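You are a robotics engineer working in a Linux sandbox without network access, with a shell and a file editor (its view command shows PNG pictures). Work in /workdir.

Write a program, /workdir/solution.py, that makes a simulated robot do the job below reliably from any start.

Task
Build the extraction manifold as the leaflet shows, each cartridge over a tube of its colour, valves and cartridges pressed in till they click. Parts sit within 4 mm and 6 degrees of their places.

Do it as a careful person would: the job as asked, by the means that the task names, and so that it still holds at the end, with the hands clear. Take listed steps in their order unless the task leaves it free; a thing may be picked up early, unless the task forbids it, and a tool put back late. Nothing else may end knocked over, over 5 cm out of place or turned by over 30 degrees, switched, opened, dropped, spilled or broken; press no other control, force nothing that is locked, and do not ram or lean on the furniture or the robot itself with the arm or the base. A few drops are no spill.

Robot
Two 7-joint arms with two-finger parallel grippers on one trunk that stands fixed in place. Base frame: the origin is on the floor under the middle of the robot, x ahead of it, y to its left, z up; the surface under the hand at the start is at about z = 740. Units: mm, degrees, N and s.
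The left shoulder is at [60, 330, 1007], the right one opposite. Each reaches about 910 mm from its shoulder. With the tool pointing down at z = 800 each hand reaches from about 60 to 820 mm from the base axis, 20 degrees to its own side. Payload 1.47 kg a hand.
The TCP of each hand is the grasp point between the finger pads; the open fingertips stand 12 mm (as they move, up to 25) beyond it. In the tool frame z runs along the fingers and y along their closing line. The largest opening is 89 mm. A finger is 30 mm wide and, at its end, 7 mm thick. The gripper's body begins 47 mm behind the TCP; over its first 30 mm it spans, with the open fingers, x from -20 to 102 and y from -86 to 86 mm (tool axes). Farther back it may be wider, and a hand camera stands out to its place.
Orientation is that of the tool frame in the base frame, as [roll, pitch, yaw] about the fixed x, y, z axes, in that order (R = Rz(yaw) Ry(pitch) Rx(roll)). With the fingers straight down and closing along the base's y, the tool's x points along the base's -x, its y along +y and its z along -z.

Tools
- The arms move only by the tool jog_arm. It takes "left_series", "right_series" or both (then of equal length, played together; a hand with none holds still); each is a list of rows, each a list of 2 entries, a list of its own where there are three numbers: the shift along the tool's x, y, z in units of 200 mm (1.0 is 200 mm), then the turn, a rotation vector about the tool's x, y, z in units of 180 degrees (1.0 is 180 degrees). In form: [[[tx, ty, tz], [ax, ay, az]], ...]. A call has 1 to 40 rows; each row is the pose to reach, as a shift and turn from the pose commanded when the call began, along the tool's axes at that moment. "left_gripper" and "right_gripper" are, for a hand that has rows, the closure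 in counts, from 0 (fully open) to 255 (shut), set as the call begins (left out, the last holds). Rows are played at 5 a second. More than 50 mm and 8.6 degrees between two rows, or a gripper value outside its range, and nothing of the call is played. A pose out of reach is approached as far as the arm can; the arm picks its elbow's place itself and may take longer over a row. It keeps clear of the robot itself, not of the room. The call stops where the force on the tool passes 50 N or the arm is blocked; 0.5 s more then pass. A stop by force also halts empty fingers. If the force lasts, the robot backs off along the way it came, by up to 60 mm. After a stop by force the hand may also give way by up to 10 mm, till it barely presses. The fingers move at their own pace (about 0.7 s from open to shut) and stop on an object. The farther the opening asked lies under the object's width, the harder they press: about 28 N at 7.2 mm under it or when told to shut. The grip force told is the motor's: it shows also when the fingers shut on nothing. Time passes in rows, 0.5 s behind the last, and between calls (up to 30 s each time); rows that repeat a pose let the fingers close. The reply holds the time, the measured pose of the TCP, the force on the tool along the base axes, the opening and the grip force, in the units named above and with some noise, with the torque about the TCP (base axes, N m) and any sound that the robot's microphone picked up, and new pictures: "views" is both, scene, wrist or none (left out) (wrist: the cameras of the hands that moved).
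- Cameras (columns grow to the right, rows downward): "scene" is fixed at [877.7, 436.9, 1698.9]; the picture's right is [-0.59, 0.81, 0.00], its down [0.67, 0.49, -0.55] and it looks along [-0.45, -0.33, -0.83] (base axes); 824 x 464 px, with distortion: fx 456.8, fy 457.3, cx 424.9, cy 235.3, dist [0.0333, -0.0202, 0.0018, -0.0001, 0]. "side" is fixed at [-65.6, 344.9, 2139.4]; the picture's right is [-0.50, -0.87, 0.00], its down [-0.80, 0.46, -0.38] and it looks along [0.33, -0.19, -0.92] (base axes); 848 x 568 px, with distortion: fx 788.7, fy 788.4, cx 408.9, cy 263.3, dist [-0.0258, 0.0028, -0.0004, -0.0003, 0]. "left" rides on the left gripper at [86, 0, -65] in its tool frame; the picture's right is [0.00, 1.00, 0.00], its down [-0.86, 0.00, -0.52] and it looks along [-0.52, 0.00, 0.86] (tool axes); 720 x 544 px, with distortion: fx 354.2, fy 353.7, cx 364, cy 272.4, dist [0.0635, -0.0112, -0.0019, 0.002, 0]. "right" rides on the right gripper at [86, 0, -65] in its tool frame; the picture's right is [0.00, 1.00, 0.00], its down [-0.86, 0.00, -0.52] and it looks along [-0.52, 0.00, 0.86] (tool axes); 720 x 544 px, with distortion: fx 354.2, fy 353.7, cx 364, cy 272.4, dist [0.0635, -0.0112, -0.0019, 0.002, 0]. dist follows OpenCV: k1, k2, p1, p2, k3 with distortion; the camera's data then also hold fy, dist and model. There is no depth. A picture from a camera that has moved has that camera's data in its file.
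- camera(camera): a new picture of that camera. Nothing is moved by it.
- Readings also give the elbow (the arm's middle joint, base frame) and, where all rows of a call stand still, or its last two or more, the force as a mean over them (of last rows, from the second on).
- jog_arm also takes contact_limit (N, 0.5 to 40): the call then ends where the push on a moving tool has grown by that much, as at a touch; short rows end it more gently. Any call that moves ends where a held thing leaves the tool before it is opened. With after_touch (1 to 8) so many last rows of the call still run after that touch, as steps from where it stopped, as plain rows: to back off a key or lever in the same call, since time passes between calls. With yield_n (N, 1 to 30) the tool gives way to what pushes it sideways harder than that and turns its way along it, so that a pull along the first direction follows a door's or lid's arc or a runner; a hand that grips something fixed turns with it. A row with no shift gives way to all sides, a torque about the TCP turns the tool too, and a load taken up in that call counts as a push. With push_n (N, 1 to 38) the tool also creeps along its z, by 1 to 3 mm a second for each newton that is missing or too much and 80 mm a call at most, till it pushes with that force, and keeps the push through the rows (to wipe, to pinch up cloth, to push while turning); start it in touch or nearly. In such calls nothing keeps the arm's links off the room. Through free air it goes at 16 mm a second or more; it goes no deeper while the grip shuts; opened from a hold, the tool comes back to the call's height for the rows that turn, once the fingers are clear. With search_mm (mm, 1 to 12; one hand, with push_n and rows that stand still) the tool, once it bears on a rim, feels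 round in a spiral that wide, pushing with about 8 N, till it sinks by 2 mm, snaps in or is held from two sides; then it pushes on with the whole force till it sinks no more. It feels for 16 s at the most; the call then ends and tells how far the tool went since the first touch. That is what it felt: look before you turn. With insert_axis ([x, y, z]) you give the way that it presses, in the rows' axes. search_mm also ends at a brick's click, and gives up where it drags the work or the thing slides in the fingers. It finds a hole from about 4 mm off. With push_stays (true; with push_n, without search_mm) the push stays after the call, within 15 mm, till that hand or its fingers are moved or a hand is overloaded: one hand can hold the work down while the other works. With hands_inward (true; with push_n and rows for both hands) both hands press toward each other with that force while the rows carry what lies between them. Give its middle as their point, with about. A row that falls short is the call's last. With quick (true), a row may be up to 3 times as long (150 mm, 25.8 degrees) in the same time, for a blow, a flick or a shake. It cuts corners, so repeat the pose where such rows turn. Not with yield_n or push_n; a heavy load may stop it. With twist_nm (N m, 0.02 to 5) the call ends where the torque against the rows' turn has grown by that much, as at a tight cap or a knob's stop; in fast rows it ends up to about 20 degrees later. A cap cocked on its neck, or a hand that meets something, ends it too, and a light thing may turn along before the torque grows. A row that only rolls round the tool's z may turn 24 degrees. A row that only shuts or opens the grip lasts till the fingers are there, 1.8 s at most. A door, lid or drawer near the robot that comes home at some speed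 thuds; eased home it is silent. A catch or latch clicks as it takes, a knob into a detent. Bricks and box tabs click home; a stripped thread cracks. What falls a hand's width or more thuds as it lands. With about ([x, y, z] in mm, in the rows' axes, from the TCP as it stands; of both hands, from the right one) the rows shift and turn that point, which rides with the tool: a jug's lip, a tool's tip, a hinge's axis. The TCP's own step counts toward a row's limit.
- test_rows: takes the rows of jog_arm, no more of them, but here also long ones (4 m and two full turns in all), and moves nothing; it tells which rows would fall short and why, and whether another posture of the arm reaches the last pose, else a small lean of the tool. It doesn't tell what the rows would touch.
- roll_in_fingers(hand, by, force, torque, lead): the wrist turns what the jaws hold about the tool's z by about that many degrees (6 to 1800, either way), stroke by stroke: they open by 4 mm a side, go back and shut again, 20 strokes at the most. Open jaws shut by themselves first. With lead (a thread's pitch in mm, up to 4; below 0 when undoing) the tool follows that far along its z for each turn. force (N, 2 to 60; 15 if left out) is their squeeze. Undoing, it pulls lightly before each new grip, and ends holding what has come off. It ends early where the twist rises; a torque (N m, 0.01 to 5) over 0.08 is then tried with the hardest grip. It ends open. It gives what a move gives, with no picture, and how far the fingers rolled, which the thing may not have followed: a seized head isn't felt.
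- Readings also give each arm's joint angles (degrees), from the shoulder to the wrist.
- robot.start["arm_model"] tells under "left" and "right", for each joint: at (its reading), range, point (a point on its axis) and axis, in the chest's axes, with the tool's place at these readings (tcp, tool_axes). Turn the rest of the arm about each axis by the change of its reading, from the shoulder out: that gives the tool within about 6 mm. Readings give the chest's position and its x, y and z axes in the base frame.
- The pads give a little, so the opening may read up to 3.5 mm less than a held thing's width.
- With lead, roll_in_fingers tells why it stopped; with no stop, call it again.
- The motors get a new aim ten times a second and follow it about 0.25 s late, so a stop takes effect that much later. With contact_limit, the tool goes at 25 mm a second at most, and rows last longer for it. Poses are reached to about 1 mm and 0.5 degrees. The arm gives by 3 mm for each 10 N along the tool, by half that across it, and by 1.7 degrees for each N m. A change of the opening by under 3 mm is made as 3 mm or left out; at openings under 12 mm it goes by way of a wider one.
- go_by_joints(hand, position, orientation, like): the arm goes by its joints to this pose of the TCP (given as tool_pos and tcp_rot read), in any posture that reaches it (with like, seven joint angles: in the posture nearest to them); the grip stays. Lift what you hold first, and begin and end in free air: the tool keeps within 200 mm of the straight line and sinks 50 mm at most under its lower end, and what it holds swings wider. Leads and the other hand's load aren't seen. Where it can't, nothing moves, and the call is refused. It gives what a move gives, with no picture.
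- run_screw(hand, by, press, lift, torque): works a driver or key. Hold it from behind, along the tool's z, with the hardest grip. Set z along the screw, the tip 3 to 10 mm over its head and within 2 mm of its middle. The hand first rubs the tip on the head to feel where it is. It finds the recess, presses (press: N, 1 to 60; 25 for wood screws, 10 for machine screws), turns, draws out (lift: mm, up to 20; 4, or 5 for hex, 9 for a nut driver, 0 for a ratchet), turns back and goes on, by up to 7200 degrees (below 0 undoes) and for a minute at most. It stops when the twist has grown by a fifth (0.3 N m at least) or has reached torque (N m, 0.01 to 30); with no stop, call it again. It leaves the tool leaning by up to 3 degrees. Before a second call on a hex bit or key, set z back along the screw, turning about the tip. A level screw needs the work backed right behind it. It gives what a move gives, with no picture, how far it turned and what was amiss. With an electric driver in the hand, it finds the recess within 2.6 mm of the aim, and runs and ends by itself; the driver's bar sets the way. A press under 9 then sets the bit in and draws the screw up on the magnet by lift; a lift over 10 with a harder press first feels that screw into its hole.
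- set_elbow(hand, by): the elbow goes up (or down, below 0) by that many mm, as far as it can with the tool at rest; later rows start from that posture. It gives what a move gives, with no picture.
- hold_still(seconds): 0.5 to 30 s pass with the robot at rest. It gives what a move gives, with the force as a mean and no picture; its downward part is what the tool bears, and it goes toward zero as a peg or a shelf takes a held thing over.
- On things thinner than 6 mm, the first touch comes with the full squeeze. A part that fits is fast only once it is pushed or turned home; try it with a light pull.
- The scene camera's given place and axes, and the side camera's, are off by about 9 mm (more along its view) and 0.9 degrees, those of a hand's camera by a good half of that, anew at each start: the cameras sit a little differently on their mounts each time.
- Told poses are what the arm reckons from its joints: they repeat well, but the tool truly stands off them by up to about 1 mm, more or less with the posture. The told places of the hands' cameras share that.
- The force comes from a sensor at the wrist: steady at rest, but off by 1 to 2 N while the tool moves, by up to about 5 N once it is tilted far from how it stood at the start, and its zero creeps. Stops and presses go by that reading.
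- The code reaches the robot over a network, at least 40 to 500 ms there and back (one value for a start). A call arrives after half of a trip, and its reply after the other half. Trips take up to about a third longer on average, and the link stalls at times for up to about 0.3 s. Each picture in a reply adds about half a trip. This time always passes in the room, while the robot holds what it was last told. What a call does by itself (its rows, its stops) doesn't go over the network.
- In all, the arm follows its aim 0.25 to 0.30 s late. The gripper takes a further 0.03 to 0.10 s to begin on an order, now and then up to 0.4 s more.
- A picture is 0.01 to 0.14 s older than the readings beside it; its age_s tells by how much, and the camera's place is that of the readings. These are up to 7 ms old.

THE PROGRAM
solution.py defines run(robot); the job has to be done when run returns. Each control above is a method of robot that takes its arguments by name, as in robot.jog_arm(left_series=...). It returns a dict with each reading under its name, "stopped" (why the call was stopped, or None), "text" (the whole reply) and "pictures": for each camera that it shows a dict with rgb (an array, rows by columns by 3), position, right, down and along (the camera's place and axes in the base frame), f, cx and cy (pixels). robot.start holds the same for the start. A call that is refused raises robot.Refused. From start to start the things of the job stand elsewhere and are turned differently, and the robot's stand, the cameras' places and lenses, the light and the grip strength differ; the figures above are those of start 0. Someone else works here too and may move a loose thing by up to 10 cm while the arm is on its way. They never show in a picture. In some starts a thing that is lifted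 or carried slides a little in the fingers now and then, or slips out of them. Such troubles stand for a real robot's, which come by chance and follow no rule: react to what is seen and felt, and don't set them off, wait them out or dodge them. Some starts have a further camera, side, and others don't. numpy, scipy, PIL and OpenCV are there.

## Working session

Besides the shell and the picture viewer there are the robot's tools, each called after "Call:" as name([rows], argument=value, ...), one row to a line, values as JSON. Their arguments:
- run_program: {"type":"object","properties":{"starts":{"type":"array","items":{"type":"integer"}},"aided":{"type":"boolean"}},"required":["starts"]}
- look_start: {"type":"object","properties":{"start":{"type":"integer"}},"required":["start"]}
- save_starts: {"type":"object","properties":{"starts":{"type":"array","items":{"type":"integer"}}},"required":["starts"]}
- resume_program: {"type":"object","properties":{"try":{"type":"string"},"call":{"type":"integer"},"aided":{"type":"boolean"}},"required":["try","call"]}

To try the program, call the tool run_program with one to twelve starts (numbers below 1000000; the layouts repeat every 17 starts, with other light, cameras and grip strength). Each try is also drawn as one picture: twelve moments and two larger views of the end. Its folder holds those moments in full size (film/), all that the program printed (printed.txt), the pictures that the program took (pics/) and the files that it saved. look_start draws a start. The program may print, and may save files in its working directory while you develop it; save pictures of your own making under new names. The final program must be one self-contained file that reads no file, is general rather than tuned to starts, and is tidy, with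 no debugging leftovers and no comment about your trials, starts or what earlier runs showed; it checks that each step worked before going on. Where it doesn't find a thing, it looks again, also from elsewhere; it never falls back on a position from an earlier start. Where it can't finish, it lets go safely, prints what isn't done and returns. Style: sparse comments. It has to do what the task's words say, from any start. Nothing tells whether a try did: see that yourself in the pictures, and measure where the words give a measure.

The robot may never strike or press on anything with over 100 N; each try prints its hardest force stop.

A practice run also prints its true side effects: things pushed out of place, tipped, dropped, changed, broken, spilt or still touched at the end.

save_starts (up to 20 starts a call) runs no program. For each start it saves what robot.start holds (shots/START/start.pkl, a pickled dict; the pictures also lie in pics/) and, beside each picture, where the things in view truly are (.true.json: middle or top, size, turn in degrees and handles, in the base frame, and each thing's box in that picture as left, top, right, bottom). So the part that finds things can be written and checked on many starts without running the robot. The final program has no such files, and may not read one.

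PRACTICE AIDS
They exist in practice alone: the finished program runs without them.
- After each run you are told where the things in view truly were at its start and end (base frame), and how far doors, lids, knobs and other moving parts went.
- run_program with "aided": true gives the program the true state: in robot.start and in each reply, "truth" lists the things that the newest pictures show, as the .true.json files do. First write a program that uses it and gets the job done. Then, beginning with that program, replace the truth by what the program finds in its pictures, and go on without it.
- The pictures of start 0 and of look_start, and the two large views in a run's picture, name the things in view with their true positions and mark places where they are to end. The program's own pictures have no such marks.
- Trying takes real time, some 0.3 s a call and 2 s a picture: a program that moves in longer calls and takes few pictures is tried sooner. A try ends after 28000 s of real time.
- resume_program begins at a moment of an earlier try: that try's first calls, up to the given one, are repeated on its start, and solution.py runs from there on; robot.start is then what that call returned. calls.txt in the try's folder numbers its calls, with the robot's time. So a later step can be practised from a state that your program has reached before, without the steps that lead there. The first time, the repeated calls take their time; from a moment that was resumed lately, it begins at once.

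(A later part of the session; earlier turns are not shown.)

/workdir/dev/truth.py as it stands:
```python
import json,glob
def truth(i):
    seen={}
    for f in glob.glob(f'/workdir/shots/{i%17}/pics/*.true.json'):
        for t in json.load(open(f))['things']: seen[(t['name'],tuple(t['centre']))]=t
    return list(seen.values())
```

```bash
cd /workdir && cat src/c_vision.py src/d_search.py
```

```text
# ---------------------------------------------------------------- vision

def channels(rgb):
    r, g, b = np.moveaxis(rgb.astype(np.float32), -1, 0)
    return np.stack([(r + g + b) / 3, r - np.maximum(g, b), np.minimum(r, g) - b,
                     b - np.maximum(r, g), g - np.maximum(r, b)])


def vividness(rgb):
    return channels(rgb) / (rgb.max(-1) + 25.0)


def mounted(told, mount):
    return told @ Pose(mount[:3], turn(mount[3:]))


class View:
    """An undistorted hand-camera picture; `mount` is that camera's correction, shared by its views."""

    def __init__(self, picture, mount, fingers):
        self.K = np.array([[picture["f"], 0, picture["cx"]], [0, picture["fy"], picture["cy"]], [0, 0, 1]])
        size = picture["rgb"].shape[1::-1]
        maps = cv2.initUndistortRectifyMap(self.K, np.array(picture["dist"]), None, self.K, size, cv2.CV_32FC1)
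        self.rgb = cv2.remap(picture["rgb"], *maps, cv2.INTER_CUBIC, borderMode=cv2.BORDER_REPLICATE)
        self.margin = np.array([26, 14])
        axes = np.c_[picture["right"], picture["down"], picture["along"]]
        self.told = Pose(picture["position"], Rotation.from_matrix(axes).as_matrix())
        self.mount, self.fingers = mount, fingers

    @property
    def pose(self):
        return mounted(self.told, self.mount)

    def project(self, points, pose=None):
        q = (pose or self.pose).local(points) @ self.K.T
        return q[..., :2] / np.maximum(q[..., 2:], 1.0)

    def ray(self, pixel):
        return unit(self.pose.R @ np.linalg.solve(self.K, np.r_[pixel, 1]))

    def shows(self, points, boxes=()):
        uv, eye = self.project(points), self.pose.p
        shown = ((uv > self.margin) & (uv < self.rgb.shape[1::-1] - self.margin)).all(-1)
        for box in (*self.fingers, *boxes):
            if shown.any():
                shown[shown] = ~box.hides(eye, points[shown])
        return shown

    def sample(self, uv):
        return cv2.remap(self.rgb, uv.astype(np.float32), None, cv2.INTER_LINEAR,
                         borderMode=cv2.BORDER_REPLICATE)


def plan(middle, half, step, z):
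    x, y = np.meshgrid(*(m + np.arange(-h, h + step / 2, step) for m, h in zip(middle, half)))
    return np.stack([x, y, np.full_like(x, z)], -1)


def outline_field(views, grid):
    """Low inside bright outlines that lie in the grid's plane, high just outside them."""
    total, count = np.zeros((2, *grid.shape[:2]), np.float32), 0.5
    for view in views:
        shown = ndimage.binary_erosion(view.shows(grid), iterations=3, border_value=1)
        grey = np.log(view.sample(view.project(grid)).mean(-1, dtype=np.float32) + 30)
        slope = np.array(np.gradient(cv2.GaussianBlur(grey, None, 0.8)))
        total += shown * slope / (np.hypot(*slope) + 0.06)
        count = count + shown
    total /= count
    return cv2.GaussianBlur(np.gradient(total[0], axis=0) + np.gradient(total[1], axis=1), None, 0.7)


def locate(shape, views, middle, half, yaws, count=1, step=2.0):
    """The likeliest places of a shape's outline around `middle`."""
    radius = int(np.hypot(*shape.half) / step) + 2
    grid = plan(middle, np.add(half, radius * step), step, TABLE + shape.top)
    field = outline_field(views, grid).astype(np.float32)
    around = plan((0, 0), (radius * step,) * 2, step, 0)
    scores = []
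    for yaw in yaws:
        inside = (shape.half - np.abs(around @ turn(Z, yaw))[..., :2]).min(-1)
        template = np.clip(inside / step + 0.5, 0, 1)
        if shape is TANK:
            template -= np.clip((inside - 8) / step + 0.5, 0, 1)
        scores.append(-cv2.matchTemplate(field, template.astype(np.float32), cv2.TM_CCORR))
    best, which = np.max(scores, 0), np.argmax(scores, 0)
    places = grid[radius:-radius, radius:-radius]
    found = []
    for _ in range(count):
        peak = np.unravel_index(best.argmax(), best.shape)
        found.append(Thing(shape, standing(*places[peak][:2], yaws[which[peak]])))
        best[length(places - places[peak]) < 25] = -np.inf
    return found


def match_edges(view, thing, pose, reach, boxes):
    """For each visible edge sample: its place, image normal, the pixel found and how clearly."""
    rows = thing.shape.edges
    eye = pose.local(view.pose.p)
    sight = unit(eye - rows[:, :3])
    first, second = dot(sight, rows[:, 9:12]), dot(sight, rows[:, 12:15])
    rows = rows[np.where(rows[:, 12:15].any(1), first * second < 0, first > 0.3)]
    rows = rows[~thing.shape.hides(eye, rows[:, :3]) & view.shows(pose(rows[:, :3]), boxes)]
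    if not len(rows):
        return None
    uv = view.project(pose(rows[:, :3]))
    along = unit(view.project(pose(rows[:, :3] + 0.1 * rows[:, 3:6])) - uv)
    normal = along[:, ::-1] * (1, -1)
    normal *= np.sign(dot(normal, view.project(pose(rows[:, :3] + 0.1 * rows[:, 6:9])) - uv))[:, None]
    pixels = max(1.5, reach * view.K[0, 0] / np.median(length(eye - rows[:, :3])))
    offsets = np.arange(-np.ceil(pixels) - 2, np.ceil(pixels) + 2.1, 0.5)
    across = uv[:, None] + offsets[:, None] * normal[:, None]
    rgb = np.mean([view.sample(across + s * along[:, None]) for s in (-0.8, 0, 0.8)], 0)
    channel = np.where(rows[:, 15] == OWN, thing.colour, rows[:, 15]).astype(int)
    index = np.arange(len(rows))
    fall = -2 * ndimage.gaussian_filter1d(channels(rgb)[channel, index], 1.4, order=1, mode="nearest")
    peaks = fall * (fall >= np.roll(fall, 1, 1)) * (fall >= np.roll(fall, -1, 1)) * (np.abs(offsets) <= pixels)
    best = (np.sqrt(np.maximum(peaks, 0)) * np.exp(-(offsets / pixels) ** 2)).argmax(1).clip(1, len(offsets) - 2)
    a, b, c = (fall[index, best + k] for k in (-1, 0, 1))
    offset = offsets[best] + 0.25 * np.clip((a - c) / np.minimum(a - 2 * b + c, -1e-6), -1, 1)
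    clarity = np.clip(peaks[index, best] / (2.5 + 0.035 * rgb.mean(-1)[index, best]) - 0.5, 0, 1)
    return rows[:, :3], normal, uv + offset[:, None] * normal, clarity, pixels


def fit(thing, views, spread, boxes=(), axes=np.eye(3), pivot=None, reaches=(6, 4, 2.5, 1.5, 1)):
    """The thing moved onto its edges in the views.

    `spread` is how far it may shift along, and turn about, `axes`. The result's `support` is the
    share of its visible edges that were found, and `seen` is their number.
    """
    pivot = thing.pose.p if pivot is None else pivot
    # Each view gets a small image shift and a glare width of its own.
    stiffness = 1 / np.r_[spread, [0.5, 0.5, 0.5] * len(views)] ** 2
    x = np.zeros(len(stiffness))

    def posed():
        R = turn(axes @ x[3:6])
        return Pose(pivot + axes @ x[:3] + R @ (thing.pose.p - pivot), R @ thing.pose.R)

    for reach in reaches:
        matches = [match_edges(view, thing, posed(), reach, boxes) for view in views]
        for _ in range(3):
            H, g, pose = np.diag(stiffness), stiffness * x, posed()
            found = seen = 0
            for k, (view, match) in enumerate(zip(views, matches)):
                if match is None:
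                    continue
                local, normal, target, clarity, pixels = match
                points, own = pose(local), slice(6 + 3 * k, 9 + 3 * k)
                uv = view.project(points)
                slope = np.stack([dot(normal, view.project(points + 0.01 * e) - uv) for e in np.eye(3)], 1) / 0.01
                J = np.zeros((len(points), len(x)))
                J[:, :3] = slope @ axes
                J[:, 3:6] = np.radians(cross(points - pivot - axes @ x[:3], slope) @ axes)
                J[:, own] = np.c_[normal, np.ones(len(points))]
                error = dot(normal, uv - target) + J[:, own] @ x[own]
                weight = clarity / (1 + (error / (0.4 * pixels)) ** 2) ** 2
                H += J.T @ (weight[:, None] * J)
                g += J.T @ (weight * error)
                found += clarity[np.abs(error) < 0.6 * pixels].sum()
                seen += len(points)
            x -= np.linalg.solve(H, g)
    result = thing.at(posed())
    result.support, result.seen = found / max(seen, 1), seen
    return result


def fit_standing(thing, views, boxes=(), give=0.3, **options):
    return fit(thing, views, (8, 8, give, 0.1, 0.1, 4), boxes, **options)


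def find_dots(view, thing):
    """Pairs of a place on the thing and the pixel of the dark dot that is seen there."""
    pairs = []
    for local, place in zip(thing.shape.places, thing.places()):
        grid = plan(place[:2], (11, 11), 0.5, place[2])
        if not view.shows(grid[::11, ::11]).all():
            continue
        grey = view.sample(view.project(grid)).mean(-1)
        dark = np.clip(1 - grey / np.percentile(grey, 70), 0.12, 1) - 0.12
        if dark.max() < 0.2:
            continue
        middle = (grid * dark[..., None]).sum((0, 1)) / dark.sum()
        if dark[length(grid - middle) > 8].sum() < 0.03 * dark.sum():
            pairs.append(((*local, thing.shape.top), view.project(middle)))
    return pairs


def calibrate(views, things):
    """Corrects the mount of the views' camera from the dots on the things; returns the dots that agree."""
    sightings = []
    for view, (k, thing) in itertools.product(views, enumerate(things)):
        if view.shows(thing.places()).sum() >= 3:
            here = locate(thing.shape, [view], thing.pose.p[:2], (26, 26), thing.pose.yaw + np.arange(-4, 5, 2))[0]
            pairs = find_dots(view, fit_standing(here, [view], give=3))
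            if len(pairs) >= 3:
                sightings.append((view, k, *map(np.array, zip(*pairs))))
    if len(sightings) < 3:
        return 0

    def errors(x):
        poses = [standing(*place) for place in x[6:].reshape(-1, 3)]
        misses = [view.project(poses[k](local), mounted(view.told, x[:6])) - uv for view, k, local, uv in sightings]
        return np.r_[np.vstack(misses).ravel(), 0.1 * x[:3], x[3:6]]

    start = np.r_[np.zeros(6), np.ravel([(*thing.pose.p[:2], thing.pose.yaw) for thing in things])]
    x = least_squares(errors, start, loss="soft_l1", f_scale=0.7).x
    views[0].mount[:] = x[:6]
    return int((length(errors(x)[:-6].reshape(-1, 2)) < 1.5).sum())
def find_standing(shape, views, others=(), middle=(520, 110), half=(320, 540)):
    """The best supported thing of that shape that stands clear of the others, or None."""
    best, boxes = None, screens(others)
    for guess in locate(shape, views, middle, half, np.arange(0.0, 180.0, 3.0), count=4):
        if clearance(guess.pose(Z[None]), [box for other in others for box in other.boxes()])[0] < 30:
            continue
        for flip in (0, 180) if shape in (TANK, LEAFLET) else (0,):
            thing = fit_standing(guess.at(guess.pose @ Pose(R=turn(Z, flip))), views, boxes,
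                                 give=3 if shape is HIGH_STAND else 0.3)
            if thing.seen > 40 and thing.support > (best.support if best else 0.45):
                best = thing
    return best


def spots(view):
    """Coloured patches in a view: colour, ray and area on a unit sphere."""
    vivid = vividness(cv2.GaussianBlur(view.rgb, None, 0.8))
    for colour in (RED, YELLOW, BLUE, GREEN):
        _, _, stats, middles = cv2.connectedComponentsWithStats((vivid[colour] > 0.2).astype(np.uint8))
        for area, middle in zip(stats[1:, cv2.CC_STAT_AREA], middles[1:]):
            ray = view.ray(middle)
            if area >= 6:
                yield colour, ray, area * (ray @ view.pose.R[:, 2]) ** 3 / view.K[0, 0] ** 2


def lying(shape, yaw, roll=0.0):
    """Axes of a rod at rest with its tip toward `yaw` and its tap rolled away from straight up."""
    return turn(Z, yaw) @ turn(Y, shape.rest[1]) @ frame(X, Z) @ turn(Z, roll)


def likeness(shape, colour, poses, views, boxes):
    """How much the views look like the rod, for each of the poses."""
    places, axes = np.array([pose.p for pose in poses])[:, None], np.array([pose.R for pose in poses])
    axis = axes[:, None, :, 2]
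    s, r, channel = np.array([(s, r, channel) for a, b, r, channel in shape.sections if b - a > 5 and channel is not None
                              for s in np.linspace(a + 2.5, b - 2.5, 1 + int((b - a) / 8))]).T
    core, r, n = places + s[:, None] * axis, r[:, None], 2 * len(s)
    half = shape.mark_half[2]
    mark = places + (shape.mark + np.outer((2 - half, 0, half - 2, -half - 2.5, half + 2.5), Z)) @ axes.transpose(0, 2, 1)
    ends = places + np.array([[-5], [shape.length + 5]]) * axis
    total, count = 0.0, 3.0
    for view in views:
        side = unit(cross(axis, mark[:, 1:2] - view.pose.p))
        facing = mark + shape.mark_half[1] * cross(axis, side)
        points = np.concatenate([core + k * side for k in (-0.45 * r, 0.45 * r, -r - 3.5, r + 3.5)] + [ends, facing], 1)
        shown, rgb = view.shows(points, boxes), view.sample(view.project(points))
        shown[:, -5:] &= ~shape.hides_mark(((view.pose.p - places) @ axes)[:, 0])[:, None]
        vivid = np.clip(vividness(rgb)[colour] / 0.12 - 1, -1, 1)
        grey = np.log(rgb.min(-1) + 20.0)
        lighter = np.clip((grey[:, :n] - grey[:, n:2 * n]) / 0.25 - 1, -1, 1)
        if shape.tap:
            lighter = np.maximum(lighter, np.minimum(vivid[:, :n], 0.5))
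        sides = np.where(np.tile(channel, 2) == OWN, np.minimum(vivid[:, :n], -vivid[:, n:2 * n]), lighter)
        beyond = np.clip((grey[:, :n].max(1)[:, None] - grey[:, -7:-5]) / 0.3 - 1, -1, 1)
        band = np.c_[vivid[:, -5:-2], np.minimum(-vivid[:, -2:], vivid[:, -5:-2].max(1)[:, None])]
        weight = np.c_[shown[:, :n] & shown[:, n:2 * n], shown[:, -7:-5] * (shape is not TUBE), 1.5 * shown[:, -5:]]
        total = total + (weight * np.c_[sides, beyond, band]).sum(1)
        count = count + weight.sum(1)
    return total / count


def fit_rod(thing, views, boxes, **options):
    """Fits a rod that lies on something, or stands in a hole."""
    axis = thing.pose.R[:, 2]
    roll = 20 if thing.shape.tap else 0.01
    if axis[2] < -0.9:
        return fit(thing, views, (1.5, 1.5, 3, 1.5, 1.5, roll), boxes, **options)
    middle = thing.pose(thing.shape.length / 2 * Z)
    return fit(thing, views, (1.0, 6, 6, 10, 2, roll), boxes, frame(axis, Z), middle, **options)


def settle(rod, views, boxes):
    """Searches closely around a guess and fits it; the support also tells how like the rod it looks."""
    if rod.pose.R[2, 2] > -0.9:
        middle, axes = rod.pose(rod.shape.length / 2 * Z), frame(Z, rod.pose.R[:, 2])
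        poses = [Pose(middle + axes @ (along, aside, 0), turn(Z, yaw)) @ (rod.pose + -middle)
                 for along, aside, yaw in itertools.product(range(-10, 11, 2), (-3, 0, 3), (-7, 0, 7))]
        scores = likeness(rod.shape, rod.colour, poses, views, boxes)
        good = scores > scores.max() - 0.03
        rod = rod.at(Pose(np.mean([pose.p for pose, ok in zip(poses, good) if ok], 0),
                          Rotation.from_matrix([pose.R for pose, ok in zip(poses, good) if ok]).mean().as_matrix()))
    rod = fit_rod(rod, views, boxes, reaches=(4, 2.5, 1.5, 1))
    score = likeness(rod.shape, rod.colour, [rod.pose], views, boxes)[0]
    rod.dbg = (score, rod.support, rod.seen)
    rod.support = (rod.support + score) / 2
    return rod


def rod_guesses(shape, eye, ray, floor, stands):
    """Poses of a rod whose coloured mark lies on the ray."""
    guesses = []
    for yaw, roll in itertools.product(range(0, 360, 6), (-110, -45, 0, 45, 110) if shape.tap else (0,)):
        R = lying(shape, yaw, roll)
        mark = R @ shape.mark
        guesses.append(Pose(eye + ray * (floor + shape.rest[0] + mark[2] - eye[2]) / ray[2] - mark, R))
    for stand in stands:
        if (stand.shape is LOW_STAND) == (shape is VALVE):
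            for hole, yaw in itertools.product(stand.places(), range(0, 360, 20) if shape.tap else (0,)):
                top = hole[2] + 27 if shape is VALVE else TABLE + 5 + shape.length
                pose = Pose((*hole[:2], top), downward(yaw))
                if length(cross(pose(shape.mark) - eye, ray)) < 12:
                    guesses.append(pose)
    return guesses


def find_rods(shapes, views, scene, known=(), near=None, radius=np.inf):
    """Rods of these shapes that the views show, besides the known ones, the surest first."""
    boxes = screens(scene)
    stands = [thing for thing in scene if thing.shape in (LOW_STAND, HIGH_STAND)]
    patches = []
    for view in views:
        eye = view.pose.p
        for colour, ray, area in spots(view):
            low, high = (eye + ray * (TABLE + h - eye[2]) / min(ray[2], -0.1) for h in (10, 85))
            area *= length(low - eye) ** 2
            on_bench = ray[2] < -0.45 and 170 < low[0] < 930 and -520 < high[1] < 760
            close = near is None or length(cross(near - eye, ray)) < radius
            if on_bench and close and (8 if colour == GREEN else 60) < area < (300 if colour == GREEN else 1100):
                patches.append((-area * ray[2] ** 4, view, colour, ray, low, high))
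    found = []
    for _, view, colour, ray, low, high in sorted(patches, key=lambda patch: -patch[0]):
        eye = view.pose.p
        if any(rod.colour == colour and length(cross(rod.pose(rod.shape.mark) - eye, ray)) < 12
               for rod in (*known, *found)) or not view.shows(high[None], boxes)[0]:
            continue
        trials = []
        for shape in shapes:
            if (shape is VALVE) != (colour == GREEN):
                continue
            guesses = rod_guesses(shape, eye, ray, TABLE, stands)
            guesses = [g for g, ok in zip(guesses, view.shows(np.array([g(shape.mark) for g in guesses]), boxes)) if ok]
            if not guesses:
                continue
            witnesses = [v for v in views if v.shows(np.array([low, high]), boxes).any()]
            witnesses = sorted(witnesses, key=lambda v: (v is not view, length(v.pose.p - low)))[:4]
            scores = likeness(shape, colour, guesses, witnesses, boxes)
            if scores.max() > 0.1:
                trials.append(settle(Thing(shape, guesses[scores.argmax()], colour), witnesses, boxes))
        if trials:
            rod = max(trials, key=lambda trial: trial.support)
            apart = all(length(rod.pose(rod.shape.mark) - other.pose(other.shape.mark)) > 9 for other in (*known, *found))
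            if rod.support > 0.4 and apart:
                found.append(rod)
    return sorted(found, key=lambda rod: -rod.support)
```

```bash
cd /workdir && cat dev/lab.py dev/kin.py dev/base0.py dev/probe_survey.py build.py
```

```text
import glob, pickle, sys, time, json
sys.path.insert(0, '/workdir/dev')
for _f in sorted(glob.glob('/workdir/src/*.py')): exec(compile(open(_f).read(), _f, 'exec'))
np.set_printoptions(precision=2, suppress=True, linewidth=200)
from truth import truth
def load(name, mounts):
    d = pickle.load(open(name + '.pkl', 'rb')); d['rgb'] = cv2.imread(name + '.png')[..., ::-1].copy(); r = d['reply']
    side = min(('left', 'right'), key=lambda s: length(np.array(r[s + '_tool_pos']) - d['position']) if s + '_tool_pos' in r else 1e9)
    side = d.get('side', side)
    tool = Pose(r[side + '_tool_pos'], Rotation.from_euler('xyz', r[side + '_tcp_rot'], degrees=True).as_matrix())
    v = View(d, mounts[side], [b.moved(tool) for b in gripper(r[side + '_width'])[:10]])
    v.tool, v.side, v.name, v.reply = tool, side, name.split('/')[-1], r
    return v
def load_start(i):
    mounts = {'left': np.zeros(6), 'right': np.zeros(6)}
    return {f.split('/')[-1][:-4]: load(f[:-4], mounts) for f in sorted(glob.glob(f'/workdir/data/{i}/*.pkl'))}, mounts
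def draw(view, things=(), boxes=(), k=1, crop=None, occl=(), gamma=.8):
    im = cv2.resize((255 * (view.rgb[..., ::-1] / 255.) ** gamma).astype(np.uint8), None, fx=k, fy=k, interpolation=cv2.INTER_CUBIC)
    px = lambda uv: tuple(np.round((np.array(uv) + .5) * k - .5).astype(int).clip(-9999, 9999).tolist())
    for b in boxes:
        c = np.array(list(itertools.product((-1, 1), repeat=3))); uv = view.project(b.pose(c * b.half))
        for i in range(8):
            for j in range(i):
                if (c[i] != c[j]).sum() == 1: cv2.line(im, px(uv[i]), px(uv[j]), (0, 255, 255), 1)
    for t in things:
        m = match_edges(view, t, t.pose, 1, occl)
        if m is None: continue
        for uv, c in zip(view.project(t.pose(m[0])), m[3]): cv2.circle(im, px(uv), 1, (255, 255, 0) if c > .5 else (255, 0, 255), -1)
    if crop is not None:
        c = px(view.project(np.array(crop[0], float))); im = cv2.getRectSubPix(im, (crop[1], crop[1]), (float(c[0]), float(c[1])))
    cv2.putText(im, view.name, (3, 12), 0, .4, (0, 255, 0)); return im
def sheet(ims, c, out='/workdir/tmp/m.png'):
    ims = list(ims)
    while len(ims) % c: ims.append(ims[0] * 0)
    cv2.imwrite(out, np.vstack([np.hstack(ims[k:k + c]) for k in range(0, len(ims), c)]))
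def load_all(i):
    V, M = load_start(i); MM = pickle.load(open('/workdir/tmp/mounts.pkl', 'rb'))
    for s in M: M[s][:] = MM[i][s]
    shapes = {s.name: s for s in (LEAFLET, LOW_STAND, HIGH_STAND, LID, RACK, TANK)}
    return V, M, [Thing(shapes[n], Pose(p, R)) for n, p, R in pickle.load(open('/workdir/tmp/scenes.pkl', 'rb'))[i]]
def load_rods(i):
    shapes = {s.name: s for s in (VALVE, CARTRIDGE, TUBE)}
    return [Thing(shapes[n], Pose(p, R), c) for n, p, R, c in pickle.load(open(f'/workdir/tmp/rods{i}.pkl', 'rb'))]
def roll_of(t):
    return heading(frame(t.pose.R[:, 2], Z).T @ t.pose.R[:, 0])
UP = np.array([0.0, 0.0, 1.0])


def unit(v):
    v = np.asarray(v, float)
    return v / np.linalg.norm(v, axis=-1, keepdims=True)


def cross(a, b):
    return a[..., [1, 2, 0]] * b[..., [2, 0, 1]] - a[..., [2, 0, 1]] * b[..., [1, 2, 0]]


def turn(axis, degrees):
    return cv2.Rodrigues(np.asarray(axis, float) * np.radians(degrees))[0]


def rotvec(R):
    return Rotation.from_matrix(R).as_rotvec(degrees=True)


def wrap(degrees):
    return (degrees + 180.0) % 360.0 - 180.0


def heading(v):
    return np.degrees(np.arctan2(v[1], v[0]))


class Chain:
    """Kinematics of one arm."""

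    def __init__(self, model, chest, side):
        self.at = np.array(model["at"])
        self.limits = np.array(model["range"])
        self.points = np.array(model["point"]) + chest
        self.axes = unit(model["axis"])
        self.tcp = np.array(model["tcp"]) + chest
        self.tool = Rotation.from_matrix(np.array(model["tool_axes"]).T).as_matrix()
        self.shoulder = self.points[0]

    def forward(self, q):
        R, t = np.eye(3), np.zeros(3)
        points, axes = np.zeros((7, 3)), np.zeros((7, 3))
        for i in range(7):
            points[i], axes[i] = R @ self.points[i] + t, R @ self.axes[i]
            R = R @ turn(self.axes[i], q[i] - self.at[i])
            t = points[i] - R @ self.points[i]
        return R @ self.tcp + t, R @ self.tool, points, axes

    def solve(self, p, R, q, free=(0, 1, 3, 4, 5, 6)):
        q, free = np.array(q, float), list(free)
        for _ in range(30):
            at, tool, points, axes = self.forward(q)
            error = np.r_[p - at, 200 * np.radians(rotvec(R @ tool.T))]
            if np.linalg.norm(error) < 0.05:
                q[6] = wrap(q[6])
                return q
            J = np.c_[cross(axes, at - points), 200 * axes][free].T
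            step = np.degrees(J.T @ np.linalg.solve(J @ J.T + 25 * np.eye(6), error))
            q[free] += step * min(1.0, 30 / np.abs(step).max())
        return None

    def margin(self, q):
        return np.minimum(q - self.limits[:, 0], self.limits[:, 1] - q).min()

    def postures(self, p, R):
        """Elbow-up joint solutions, the most upright first."""
        wrist = p - 250 * R[:, 2] - self.shoulder
        reach = np.hypot(*wrist[:2])
        for swivel in (0, 25, -25, 50, -50):
            q = np.array([heading(wrist) * self.axes[0, 2] - swivel, (reach - 480) / 4.5, swivel,
                          np.clip(225 - reach / 4, 45, 170), 0, 70, 0])
            twist = self.forward(q)[1].T @ R
            q[6] = np.degrees(np.arctan2(twist[1, 0] - twist[0, 1], twist[0, 0] + twist[1, 1])) * \
                np.sign(self.axes[6] @ self.tool[:, 2])
            q = self.solve(p, R, q)
            if q is not None and self.margin(q) > 6 and q[3] > 28:
                yield q
import numpy as np, cv2, pickle, json, os, time
from scipy.spatial.transform import Rotation as Rot
np.set_printoptions(precision=2, suppress=True, linewidth=200)
def rot(ax, deg): return Rot.from_euler(ax, deg, degrees=True).as_matrix()
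def down(yaw=0, lean=0):
    return rot('z', yaw) @ rot('y', -lean) @ np.diag([-1., 1, -1])
def frame(z, x):
    z = np.array(z, float); z /= np.linalg.norm(z); x = np.array(x, float); x -= z * (x @ z); x /= np.linalg.norm(x)
    return np.c_[x, np.cross(z, x), z]
class Arm:
    def __init__(s, robot, side):
        s.r, s.side = robot, side
        s.take(robot.start)
    def take(s, o):
        s.last = o
        s.p = np.array(o[s.side + '_tool_pos'], float)
        s.R = Rot.from_euler('xyz', o[s.side + '_tcp_rot'], degrees=True).as_matrix()
        return o
    def say(s, tag=''):
        o = s.last; k = s.side
        extra = [l for l in o['text'].split('\n') if not l.startswith(('left_', 'right_', 'chest', 'time', 'left joints', 'right joints'))]
        print(tag, 't', o['time'], k[0], s.p, o[k + '_tcp_rot'], 'F', o[k + '_ft_force'], 'w', o[k + '_width'], o[k + '_grip_force'], [e[:150] for e in extra])
    def move(s, p=None, R=None, grip=None, step=40, hold=0, w=None, **kw):
        p = s.p if p is None else np.array(p, float)
        R = s.R if R is None else R
        if w is not None: grip = int(np.clip(round((89.5 - w) / 0.353), 0, 255))
        d = s.R.T @ (p - s.p); rv = Rot.from_matrix(s.R.T @ R).as_rotvec(degrees=True)
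        n = int(max(1, np.ceil(np.linalg.norm(d) / step), np.ceil(np.linalg.norm(rv) / 8)))
        rows = [[list(d * k / n / 200), list(rv * k / n / 180)] for k in range(1, n + 1)]
        rows += [rows[-1]] * hold
        a = {s.side + '_series': rows}
        if grip is not None: a[s.side + '_gripper'] = grip
        o = s.take(s.r.jog_arm(**a, **kw))
        if 'out of reach' in o['text']: s.say('!! want %s' % p)
        return o
    def fine(s, p, R, **kw):
        s.move(p, R, **kw); return s.move(p, R)
    def view(s, target, dist, R):
        along = R @ np.array([-0.517, 0, 0.856])
        s.move(np.array(target) - along * dist - R @ np.array([86, 0, -65.]), R, hold=1)
    def snap(s, name):
        o = s.move(views='wrist')
        pic = dict(o['pictures'][s.side]); pic['p'] = s.p; pic['R'] = s.R; pic['w'] = o[s.side + '_width']
        pic['reply'] = {k: v for k, v in o.items() if k != 'pictures'}
        cv2.imwrite(name + '.png', pic.pop('rgb')[..., ::-1]); pickle.dump(pic, open(name + '.pkl', 'wb'))
        return o
import pickle
import cv2
import numpy as np
from scipy.spatial.transform import Rotation
UP = np.array([0.0, 0.0, 1.0])


def unit(v):
    v = np.asarray(v, float)
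    return v / np.linalg.norm(v, axis=-1, keepdims=True)


def cross(a, b):
    return a[..., [1, 2, 0]] * b[..., [2, 0, 1]] - a[..., [2, 0, 1]] * b[..., [1, 2, 0]]


def turn(axis, degrees):
    return cv2.Rodrigues(np.asarray(axis, float) * np.radians(degrees))[0]


def rotvec(R):
    return Rotation.from_matrix(R).as_rotvec(degrees=True)


def wrap(degrees):
    return (degrees + 180.0) % 360.0 - 180.0


def heading(v):
    return np.degrees(np.arctan2(v[1], v[0]))


class Chain:
    """Kinematics of one arm."""

    def __init__(self, model, chest, side):
        self.at = np.array(model["at"])
        self.limits = np.array(model["range"])
        self.points = np.array(model["point"]) + chest
        self.axes = unit(model["axis"])
        self.tcp = np.array(model["tcp"]) + chest
        self.tool = Rotation.from_matrix(np.array(model["tool_axes"]).T).as_matrix()
        self.shoulder = self.points[0]

    def forward(self, q):
        R, t = np.eye(3), np.zeros(3)
        points, axes = np.zeros((7, 3)), np.zeros((7, 3))
        for i in range(7):
            points[i], axes[i] = R @ self.points[i] + t, R @ self.axes[i]
            R = R @ turn(self.axes[i], q[i] - self.at[i])
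            t = points[i] - R @ self.points[i]
        return R @ self.tcp + t, R @ self.tool, points, axes

    def solve(self, p, R, q, free=(0, 1, 3, 4, 5, 6)):
        q, free = np.array(q, float), list(free)
        for _ in range(30):
            at, tool, points, axes = self.forward(q)
            error = np.r_[p - at, 200 * np.radians(rotvec(R @ tool.T))]
            if np.linalg.norm(error) < 0.05:
                q[6] = wrap(q[6])
                return q
            J = np.c_[cross(axes, at - points), 200 * axes][free].T
            step = np.degrees(J.T @ np.linalg.solve(J @ J.T + 25 * np.eye(6), error))
            q[free] += step * min(1.0, 30 / np.abs(step).max())
        return None

    def margin(self, q):
        return np.minimum(q - self.limits[:, 0], self.limits[:, 1] - q).min()

    def postures(self, p, R):
        """Elbow-up joint solutions, the most upright first."""
        wrist = p - 250 * R[:, 2] - self.shoulder
        reach = np.hypot(*wrist[:2])
        for swivel in (0, 25, -25, 50, -50):
            q = np.array([heading(wrist) * self.axes[0, 2] - swivel, (reach - 480) / 4.5, swivel,
                          np.clip(225 - reach / 4, 45, 170), 0, 70, 0])
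            twist = self.forward(q)[1].T @ R
            q[6] = np.degrees(np.arctan2(twist[1, 0] - twist[0, 1], twist[0, 0] + twist[1, 1])) * \
                np.sign(self.axes[6] @ self.tool[:, 2])
            q = self.solve(p, R, q)
            if q is not None and self.margin(q) > 6 and q[3] > 28:
                yield q

LENS = np.array([86.4, 0, -65.8])
def downward(yaw, lean=0):
    return turn(UP, yaw) @ turn([0, 1, 0], -lean) @ np.diag([-1., 1, -1])
class Arm:
    def __init__(s, robot, side):
        s.r, s.side = robot, side
        s.ch = Chain(robot.start['arm_model'][side], np.array(robot.start['chest position']), side)
    def go(s, p, R):
        q = next(s.ch.postures(np.array(p, float), R), None)
        if q is None:
            print('no posture', s.side, np.round(p)); return False
        try:
            s.r.go_by_joints(hand=s.side, position=list(map(float, p)), orientation=list(Rotation.from_matrix(R).as_euler('xyz', degrees=True)), like=list(q))
        except s.r.Refused as e:
            print('refused', s.side, np.round(p), str(e)[:150]); return False
        return True
    def snap(s, name):
        o = s.r.jog_arm(**{s.side + '_series': [[[0, 0, 0], [0, 0, 0]]]}, views='wrist')
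        pic = dict(o['pictures'][s.side]); pic['reply'] = {k: v for k, v in o.items() if k != 'pictures'}
        cv2.imwrite(name + '.png', pic.pop('rgb')[..., ::-1]); pickle.dump(pic, open(name + '.pkl', 'wb'))
    def at(s, name, cam, yaw, pitch):
        R = downward(yaw, pitch - 31.2)
        if s.go(np.array(cam) - R @ LENS, R): s.snap(name)
    def view(s, name, target, dist, yaw, pitch):
        s.at(name, target - dist * downward(yaw, pitch)[:, 2], yaw, pitch)
def run(robot):
    L, R = Arm(robot, 'left'), Arm(robot, 'right')
    tubes = [t['centre'] for t in robot.start['truth'] if 'tube' in t['name']]
    c = np.array([tubes[0][0] - 220, np.mean([t[1] for t in tubes]), 760])
    R.at('R0', (300, -300, 1150), 0, 20)
    for i, a in enumerate([((300, 450, 1150), 0, 20), ((300, 150, 1150), 0, 20), ((600, 450, 1160), 180, 0), ((600, 150, 1160), 180, 0)]): L.at('L%d' % i, *a)
    R.go((350, -480, 1080), downward(-20))
    for i, a in enumerate([(240, 180, 0), (240, 90, 0), (260, -90, 40), (260, 0, 40), (240, -90, 5)]): L.view('Lc%d' % i, c, *a)
    L.go((350, 480, 1080), downward(0))
    for i, a in enumerate([((330, -20, 1150), 0, 20), ((600, -20, 1160), 180, 0), ((600, -300, 1160), 180, 0)]): R.at('R%d' % (i + 1), *a)
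    for i, a in enumerate([(240, 180, 0), (240, -90, 0), (260, 90, 40), (260, 0, 40), (240, 90, 5)]): R.view('Rc%d' % i, c, *a)
import glob
open('/workdir/solution.py', 'w').write('\n\n'.join(open(f).read() for f in sorted(glob.glob('/workdir/src/*.py'))))
```

```bash
cd /workdir && cat tmp/t1.py tmp/t2.py tmp/t3.py tmp/t7.py dev/truth.py dev/mont.py; ls runs shots/0 data/0; cat shots/0/pics/*scene*.true.json | head -c 3000
```

```text
exec(open('/workdir/dev/lab.py').read())
BENCH=((520,110),(300,530))
out={}
for i in range(17):
    t0=time.time(); V,M=load_start(i); T=truth(i)
    tubes=[t['centre'] for t in T if 'tube' in t['name']]
    msg=''
    for side,c in (('left','L'),('right','R')):
        sv=[v for n,v in V.items() if n[0]==c and n[1]!='c']; allv=[v for n,v in V.items() if n[0]==c]
        v=V['L1' if c=='L' else 'R1']
        cands=locate(LOW_STAND,[v],(420,-50),(160,260),np.arange(70,111,4),count=4)
        cands=[fit_standing(k,[v],give=3) for k in cands]
        nd=[len(find_dots(v,k)) for k in cands]; st=cands[int(np.argmax(nd))]
        things=[st]
        if c=='L':
            lid=locate(LID,[V['L0']],(450,420),(200,220),np.arange(0,180,4))[0]; things.append(lid)
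        n=calibrate(allv,things)
        msg+=f' | {c} {nd} dots {n} {M[side]}'
    out[i]=M
    print(i,msg,round(time.time()-t0,1))
pickle.dump(out,open('/workdir/tmp/mounts.pkl','wb'))
print(np.load('tmp/calL.npy'),np.load('tmp/calR.npy'))
exec(open('/workdir/dev/lab.py').read())
MM=pickle.load(open('/workdir/tmp/mounts.pkl','rb')); out={}
for i in range(17):
    t0=time.time(); V,M=load_start(i); T=truth(i)
    for s in M: M[s][:]=MM[i][s]
    sv=[v for n,v in V.items() if n[1]!='c']; allv=list(V.values())
    S=[]; msg=''
    for shape in (LEAFLET,LOW_STAND,HIGH_STAND,HIGH_STAND,LID,RACK,TANK):
        t=find_standing(shape,sv,S)
        if t is None: msg+=f' NO {shape.name}'; continue
        S.append(t); msg+=f' {shape.name[:4]} {t.support:.2f}'
        tr=[k for k in T if shape.name in k['name']]
        if tr:
            c=t.pose((0,-15,0)) if shape is TANK else t.pose.p
            dy=wrap(t.pose.yaw-tr[0]['yaw']) if shape is TANK else wrap(2*(t.pose.yaw-tr[0]['yaw']))/2
            msg+='(%.1f %.1f %.1f)'%(*(c[:2]-tr[0]['centre'][:2]),dy)
        if shape is HIGH_STAND: msg+='(z%.1f)'%(t.pose.p[2]-740+48.5)
    out[i]=[(t.shape.name,t.pose.p,t.pose.R) for t in S]
    print(i,msg,round(time.time()-t0,1))
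pickle.dump(out,open('/workdir/tmp/scenes.pkl','wb'))
exec(open('/workdir/dev/lab.py').read())
for i in map(int,sys.argv[2:]):
    t0=time.time(); V,M,S=load_all(i); T=truth(i)
    sv=[v for n,v in V.items() if n[1]!='c']; allv=list(V.values())
    F=find_rods((VALVE,CARTRIDGE,TUBE),allv,S)
    pickle.dump([(t.shape.name,t.pose.p,t.pose.R,t.colour) for t in F],open(f'/workdir/tmp/rods{i}.pkl','wb'))
    print(i,{s.name:(sum(t.shape is s for t in F),round(float(min([t.support for t in F if t.shape is s]+[1])),2)) for s in (VALVE,CARTRIDGE,TUBE)},round(time.time()-t0,1))
    for t in sorted(F,key=lambda t:t.shape.name):
        c=t.pose((3.5,0,17.5) if t.shape is VALVE else (0,0,t.shape.length/2))
        tr=[k for k in T if t.shape.name in k['name'] and length(c-k['centre'])<15]
        e=(c-tr[0]['centre'],round(wrap(heading(t.pose.R[:,2])-tr[0]['yaw']+(90 if t.shape is VALVE else 0)))) if tr else None
        bad=t.support<.55 or (t.shape is VALVE and (e is None or length(e[0])>2.5 or abs(e[1])>4))
        if sys.argv[1]=='v' or bad: print('   ',t,c.round(),np.array(t.dbg),e,round(roll_of(t)) if t.shape is VALVE else '')
exec(open('/workdir/dev/lab.py').read())
ims=[]
for a in sys.argv[1:]:
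    i,x,y=map(int,a.split(',')); V,M,S=load_all(i); F=load_rods(i); B=screens(S); c=np.array([x,y,748.])
    vs=sorted([v for v in V.values() if v.shows(c+np.array([[0,0,0],[10,0,0],[-10,0,0],[0,10,0],[0,-10,0]]),B).any()],key=lambda v:length(v.pose.p-c))[:7]
    for v in vs: ims.append(draw(v,[t for t in F if length(t.pose.p-c)<80],k=220/(110*354/length(v.pose.p-c)),crop=(c,220),occl=B))
    while len(ims)%7: ims.append(ims[0]*0)
sheet(ims,7)
import json,glob
def truth(i):
    seen={}
    for f in glob.glob(f'/workdir/shots/{i%17}/pics/*.true.json'):
        for t in json.load(open(f))['things']: seen[(t['name'],tuple(t['centre']))]=t
    return list(seen.values())
import sys,cv2,numpy as np,argparse,os
ap=argparse.ArgumentParser(); ap.add_argument('files',nargs='+'); ap.add_argument('-c',type=int,default=2); ap.add_argument('-s',type=float,default=1); ap.add_argument('-r',action='store_true'); ap.add_argument('--crop'); ap.add_argument('-o',default='tmp/m.png'); ap.add_argument('-g',type=float,default=1)
a=ap.parse_args(); ims=[]
for f in a.files:
    im=cv2.imread(f)
    if a.crop: x0,y0,x1,y1=map(int,a.crop.split(',')); im=im[y0:y1,x0:x1]
    if a.r: im=im[::-1,::-1]
    if a.g!=1: im=(255*(im/255.)**a.g).astype(np.uint8)
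    im=cv2.resize(im,None,fx=a.s,fy=a.s,interpolation=cv2.INTER_CUBIC if a.s>1 else cv2.INTER_AREA)
    if ims and im.shape!=ims[0].shape: im=cv2.resize(im,ims[0].shape[1::-1])
    cv2.putText(im,os.path.basename(f)[:-4],(4,14),0,0.45,(0,255,0),1); ims.append(im)
while len(ims)%a.c: ims.append(ims[0]*0)
cv2.imwrite(a.o,np.vstack([np.hstack(ims[k:k+a.c]) for k in range(0,len(ims),a.c)]))
data/0:
L0.pkl
L0.png
L1.pkl
L1.png
L2.pkl
L2.png
L3.pkl
L3.png
Lc0.pkl
Lc0.png
Lc1.pkl
Lc1.png
Lc2.pkl
Lc2.png
Lc3.pkl
Lc3.png
Lc4.pkl
Lc4.png
R0.pkl
R0.png
R1.pkl
R1.png
R2.pkl
R2.png
R3.pkl
R3.png
Rc0.pkl
Rc0.png
Rc1.pkl
Rc1.png
Rc2.pkl
Rc2.png
Rc3.pkl
Rc3.png
Rc4.pkl
Rc4.png

runs:
002_start0
003_start0
004_start0
005_start0
006_start0
007_start0
008_start0
009_start0
010_start0
011_start0
012_start0
012_start1
012_start13
013_start2
013_start3
013_start4
013_start5
013_start6
013_start7
013_start8
014_start10
014_start11
014_start12
014_start14
014_start15
014_start16
014_start9

shots/0:
pics
start.pkl
{"time_s": 0.0, "things": [{"name": "manifold tank", "centre": [531.0, 285.0, 796.0], "size": [166.0, 146.0, 113.0], "yaw": -168.0, "tilt": 0, "foot_top_z": [740.0, 853.0], "box": [422, 277, 511, 385]}, {"name": "collection rack", "centre": [472.0, 479.0, 788.0], "size": [147.0, 97.0, 96.0], "yaw": -167.0, "tilt": 0, "foot_top_z": [740.0, 836.0], "box": [530, 326, 601, 419]}, {"name": "manifold lid", "centre": [319.0, 297.0, 770.0], "size": [166.0, 116.0, 59.0], "yaw": 115.0, "tilt": 0, "foot_top_z": [740.0, 799.0], "box": [486, 243, 562, 300]}, {"name": "red collection tube", "centre": [555.0, -110.0, 787.0], "size": [16.0, 16.0, 85.0], "yaw": 90.0, "tilt": 0, "foot_top_z": [745.0, 830.0], "box": [319, 237, 329, 252]}, {"name": "yellow collection tube", "centre": [555.0, 10.0, 787.0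], "size": [16.0, 16.0, 85.0], "yaw": 90.0, "tilt": 0, "foot_top_z": [745.0, 830.0], "box": [359, 264, 368, 279]}, {"name": "blue collection tube", "centre": [555.0, -190.0, 787.0], "size": [16.0, 16.0, 85.0], "yaw": 90.0, "tilt": 0, "foot_top_z": [745.0, 830.0], "box": [295, 221, 306, 235]}, {"name": "red collection tube", "centre": [555.0, -30.0, 787.0], "size": [16.0, 16.0, 85.0], "yaw": 90.0, "tilt": 0, "foot_top_z": [745.0, 830.0], "box": [345, 254, 355, 270]}, {"name": "yellow collection tube", "centre": [555.0, -150.0, 787.0], "size": [16.0, 16.0, 85.0], "yaw": 90.0, "tilt": 0, "foot_top_z": [745.0, 830.0], "box": [306, 229, 317, 244]}, {"name": "blue collection tube", "centre": [555.0, -70.0, 787.0], "size": [16.0, 16.0, 85.0], "yaw": 90.0, "tilt": 0, "foot_top_z": [745.0, 830.0], "box": [332, 246, 342, 261]}, {"name": "slip valve", "centre": [502.0, -168.0, 748.0], "size": [12.0, 19.0, 35.0], "yaw": -95.0, "tilt": 90, "foot_top_z": [737.0, 759.0], "box": [324, 227, 332, 235]}, {"name": "slip valve", "centre": [340.0, 156.0, 748.0], "size": [12.0, 19.0, 35.0], "yaw": 22.0, "tilt": 90, "foot_top_z": [737.0, 759.0], "box": [462, 248, 476, 257]}, {"name": "slip valve", "centre": [389.0, -88.0, 748.0], "size": [12.0, 19.0, 35.0], "yaw": 0.0, "tilt": 90, "foot_top_z": [737.0, 759.0], "box": [373, 213, 386, 223]}, {"name": "slip valve", "centre": [266.0, -121.0, 748.0], "size": [12.0, 19.0, 35.0], "yaw": 54.0, "tilt": 90, "foot_top_z": [737.0, 759.0], "box": [393, 179, 406, 187]}, {"name": "slip valve", "centre": [492.0, 150.0, 748.0], "size": [12.0, 19.0, 35.0], "yaw": -24.0, "tilt": 90, "foot_top_z": [737.0, 759.0], "box": [425, 291, 436, 304]}, {"name": "slip valve", "centre": [438.0, -270.0, 748.0], "size": [12.0, 19.0, 35.0], "yaw": -109.0, "tilt": 90, "foot_top_z":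 [737.0, 759.0], "box": [309, 194, 321, 203]}, {"name": "red sorbent cartridge", "centre": [581.0, 137.0, 749.0], "size": [20.0, 20.0, 74.0], "yaw": -25.0, "tilt": 88, "foot_top_z": [738.0, 760.0], "box": [386, 311, 418, 331]}]}
```

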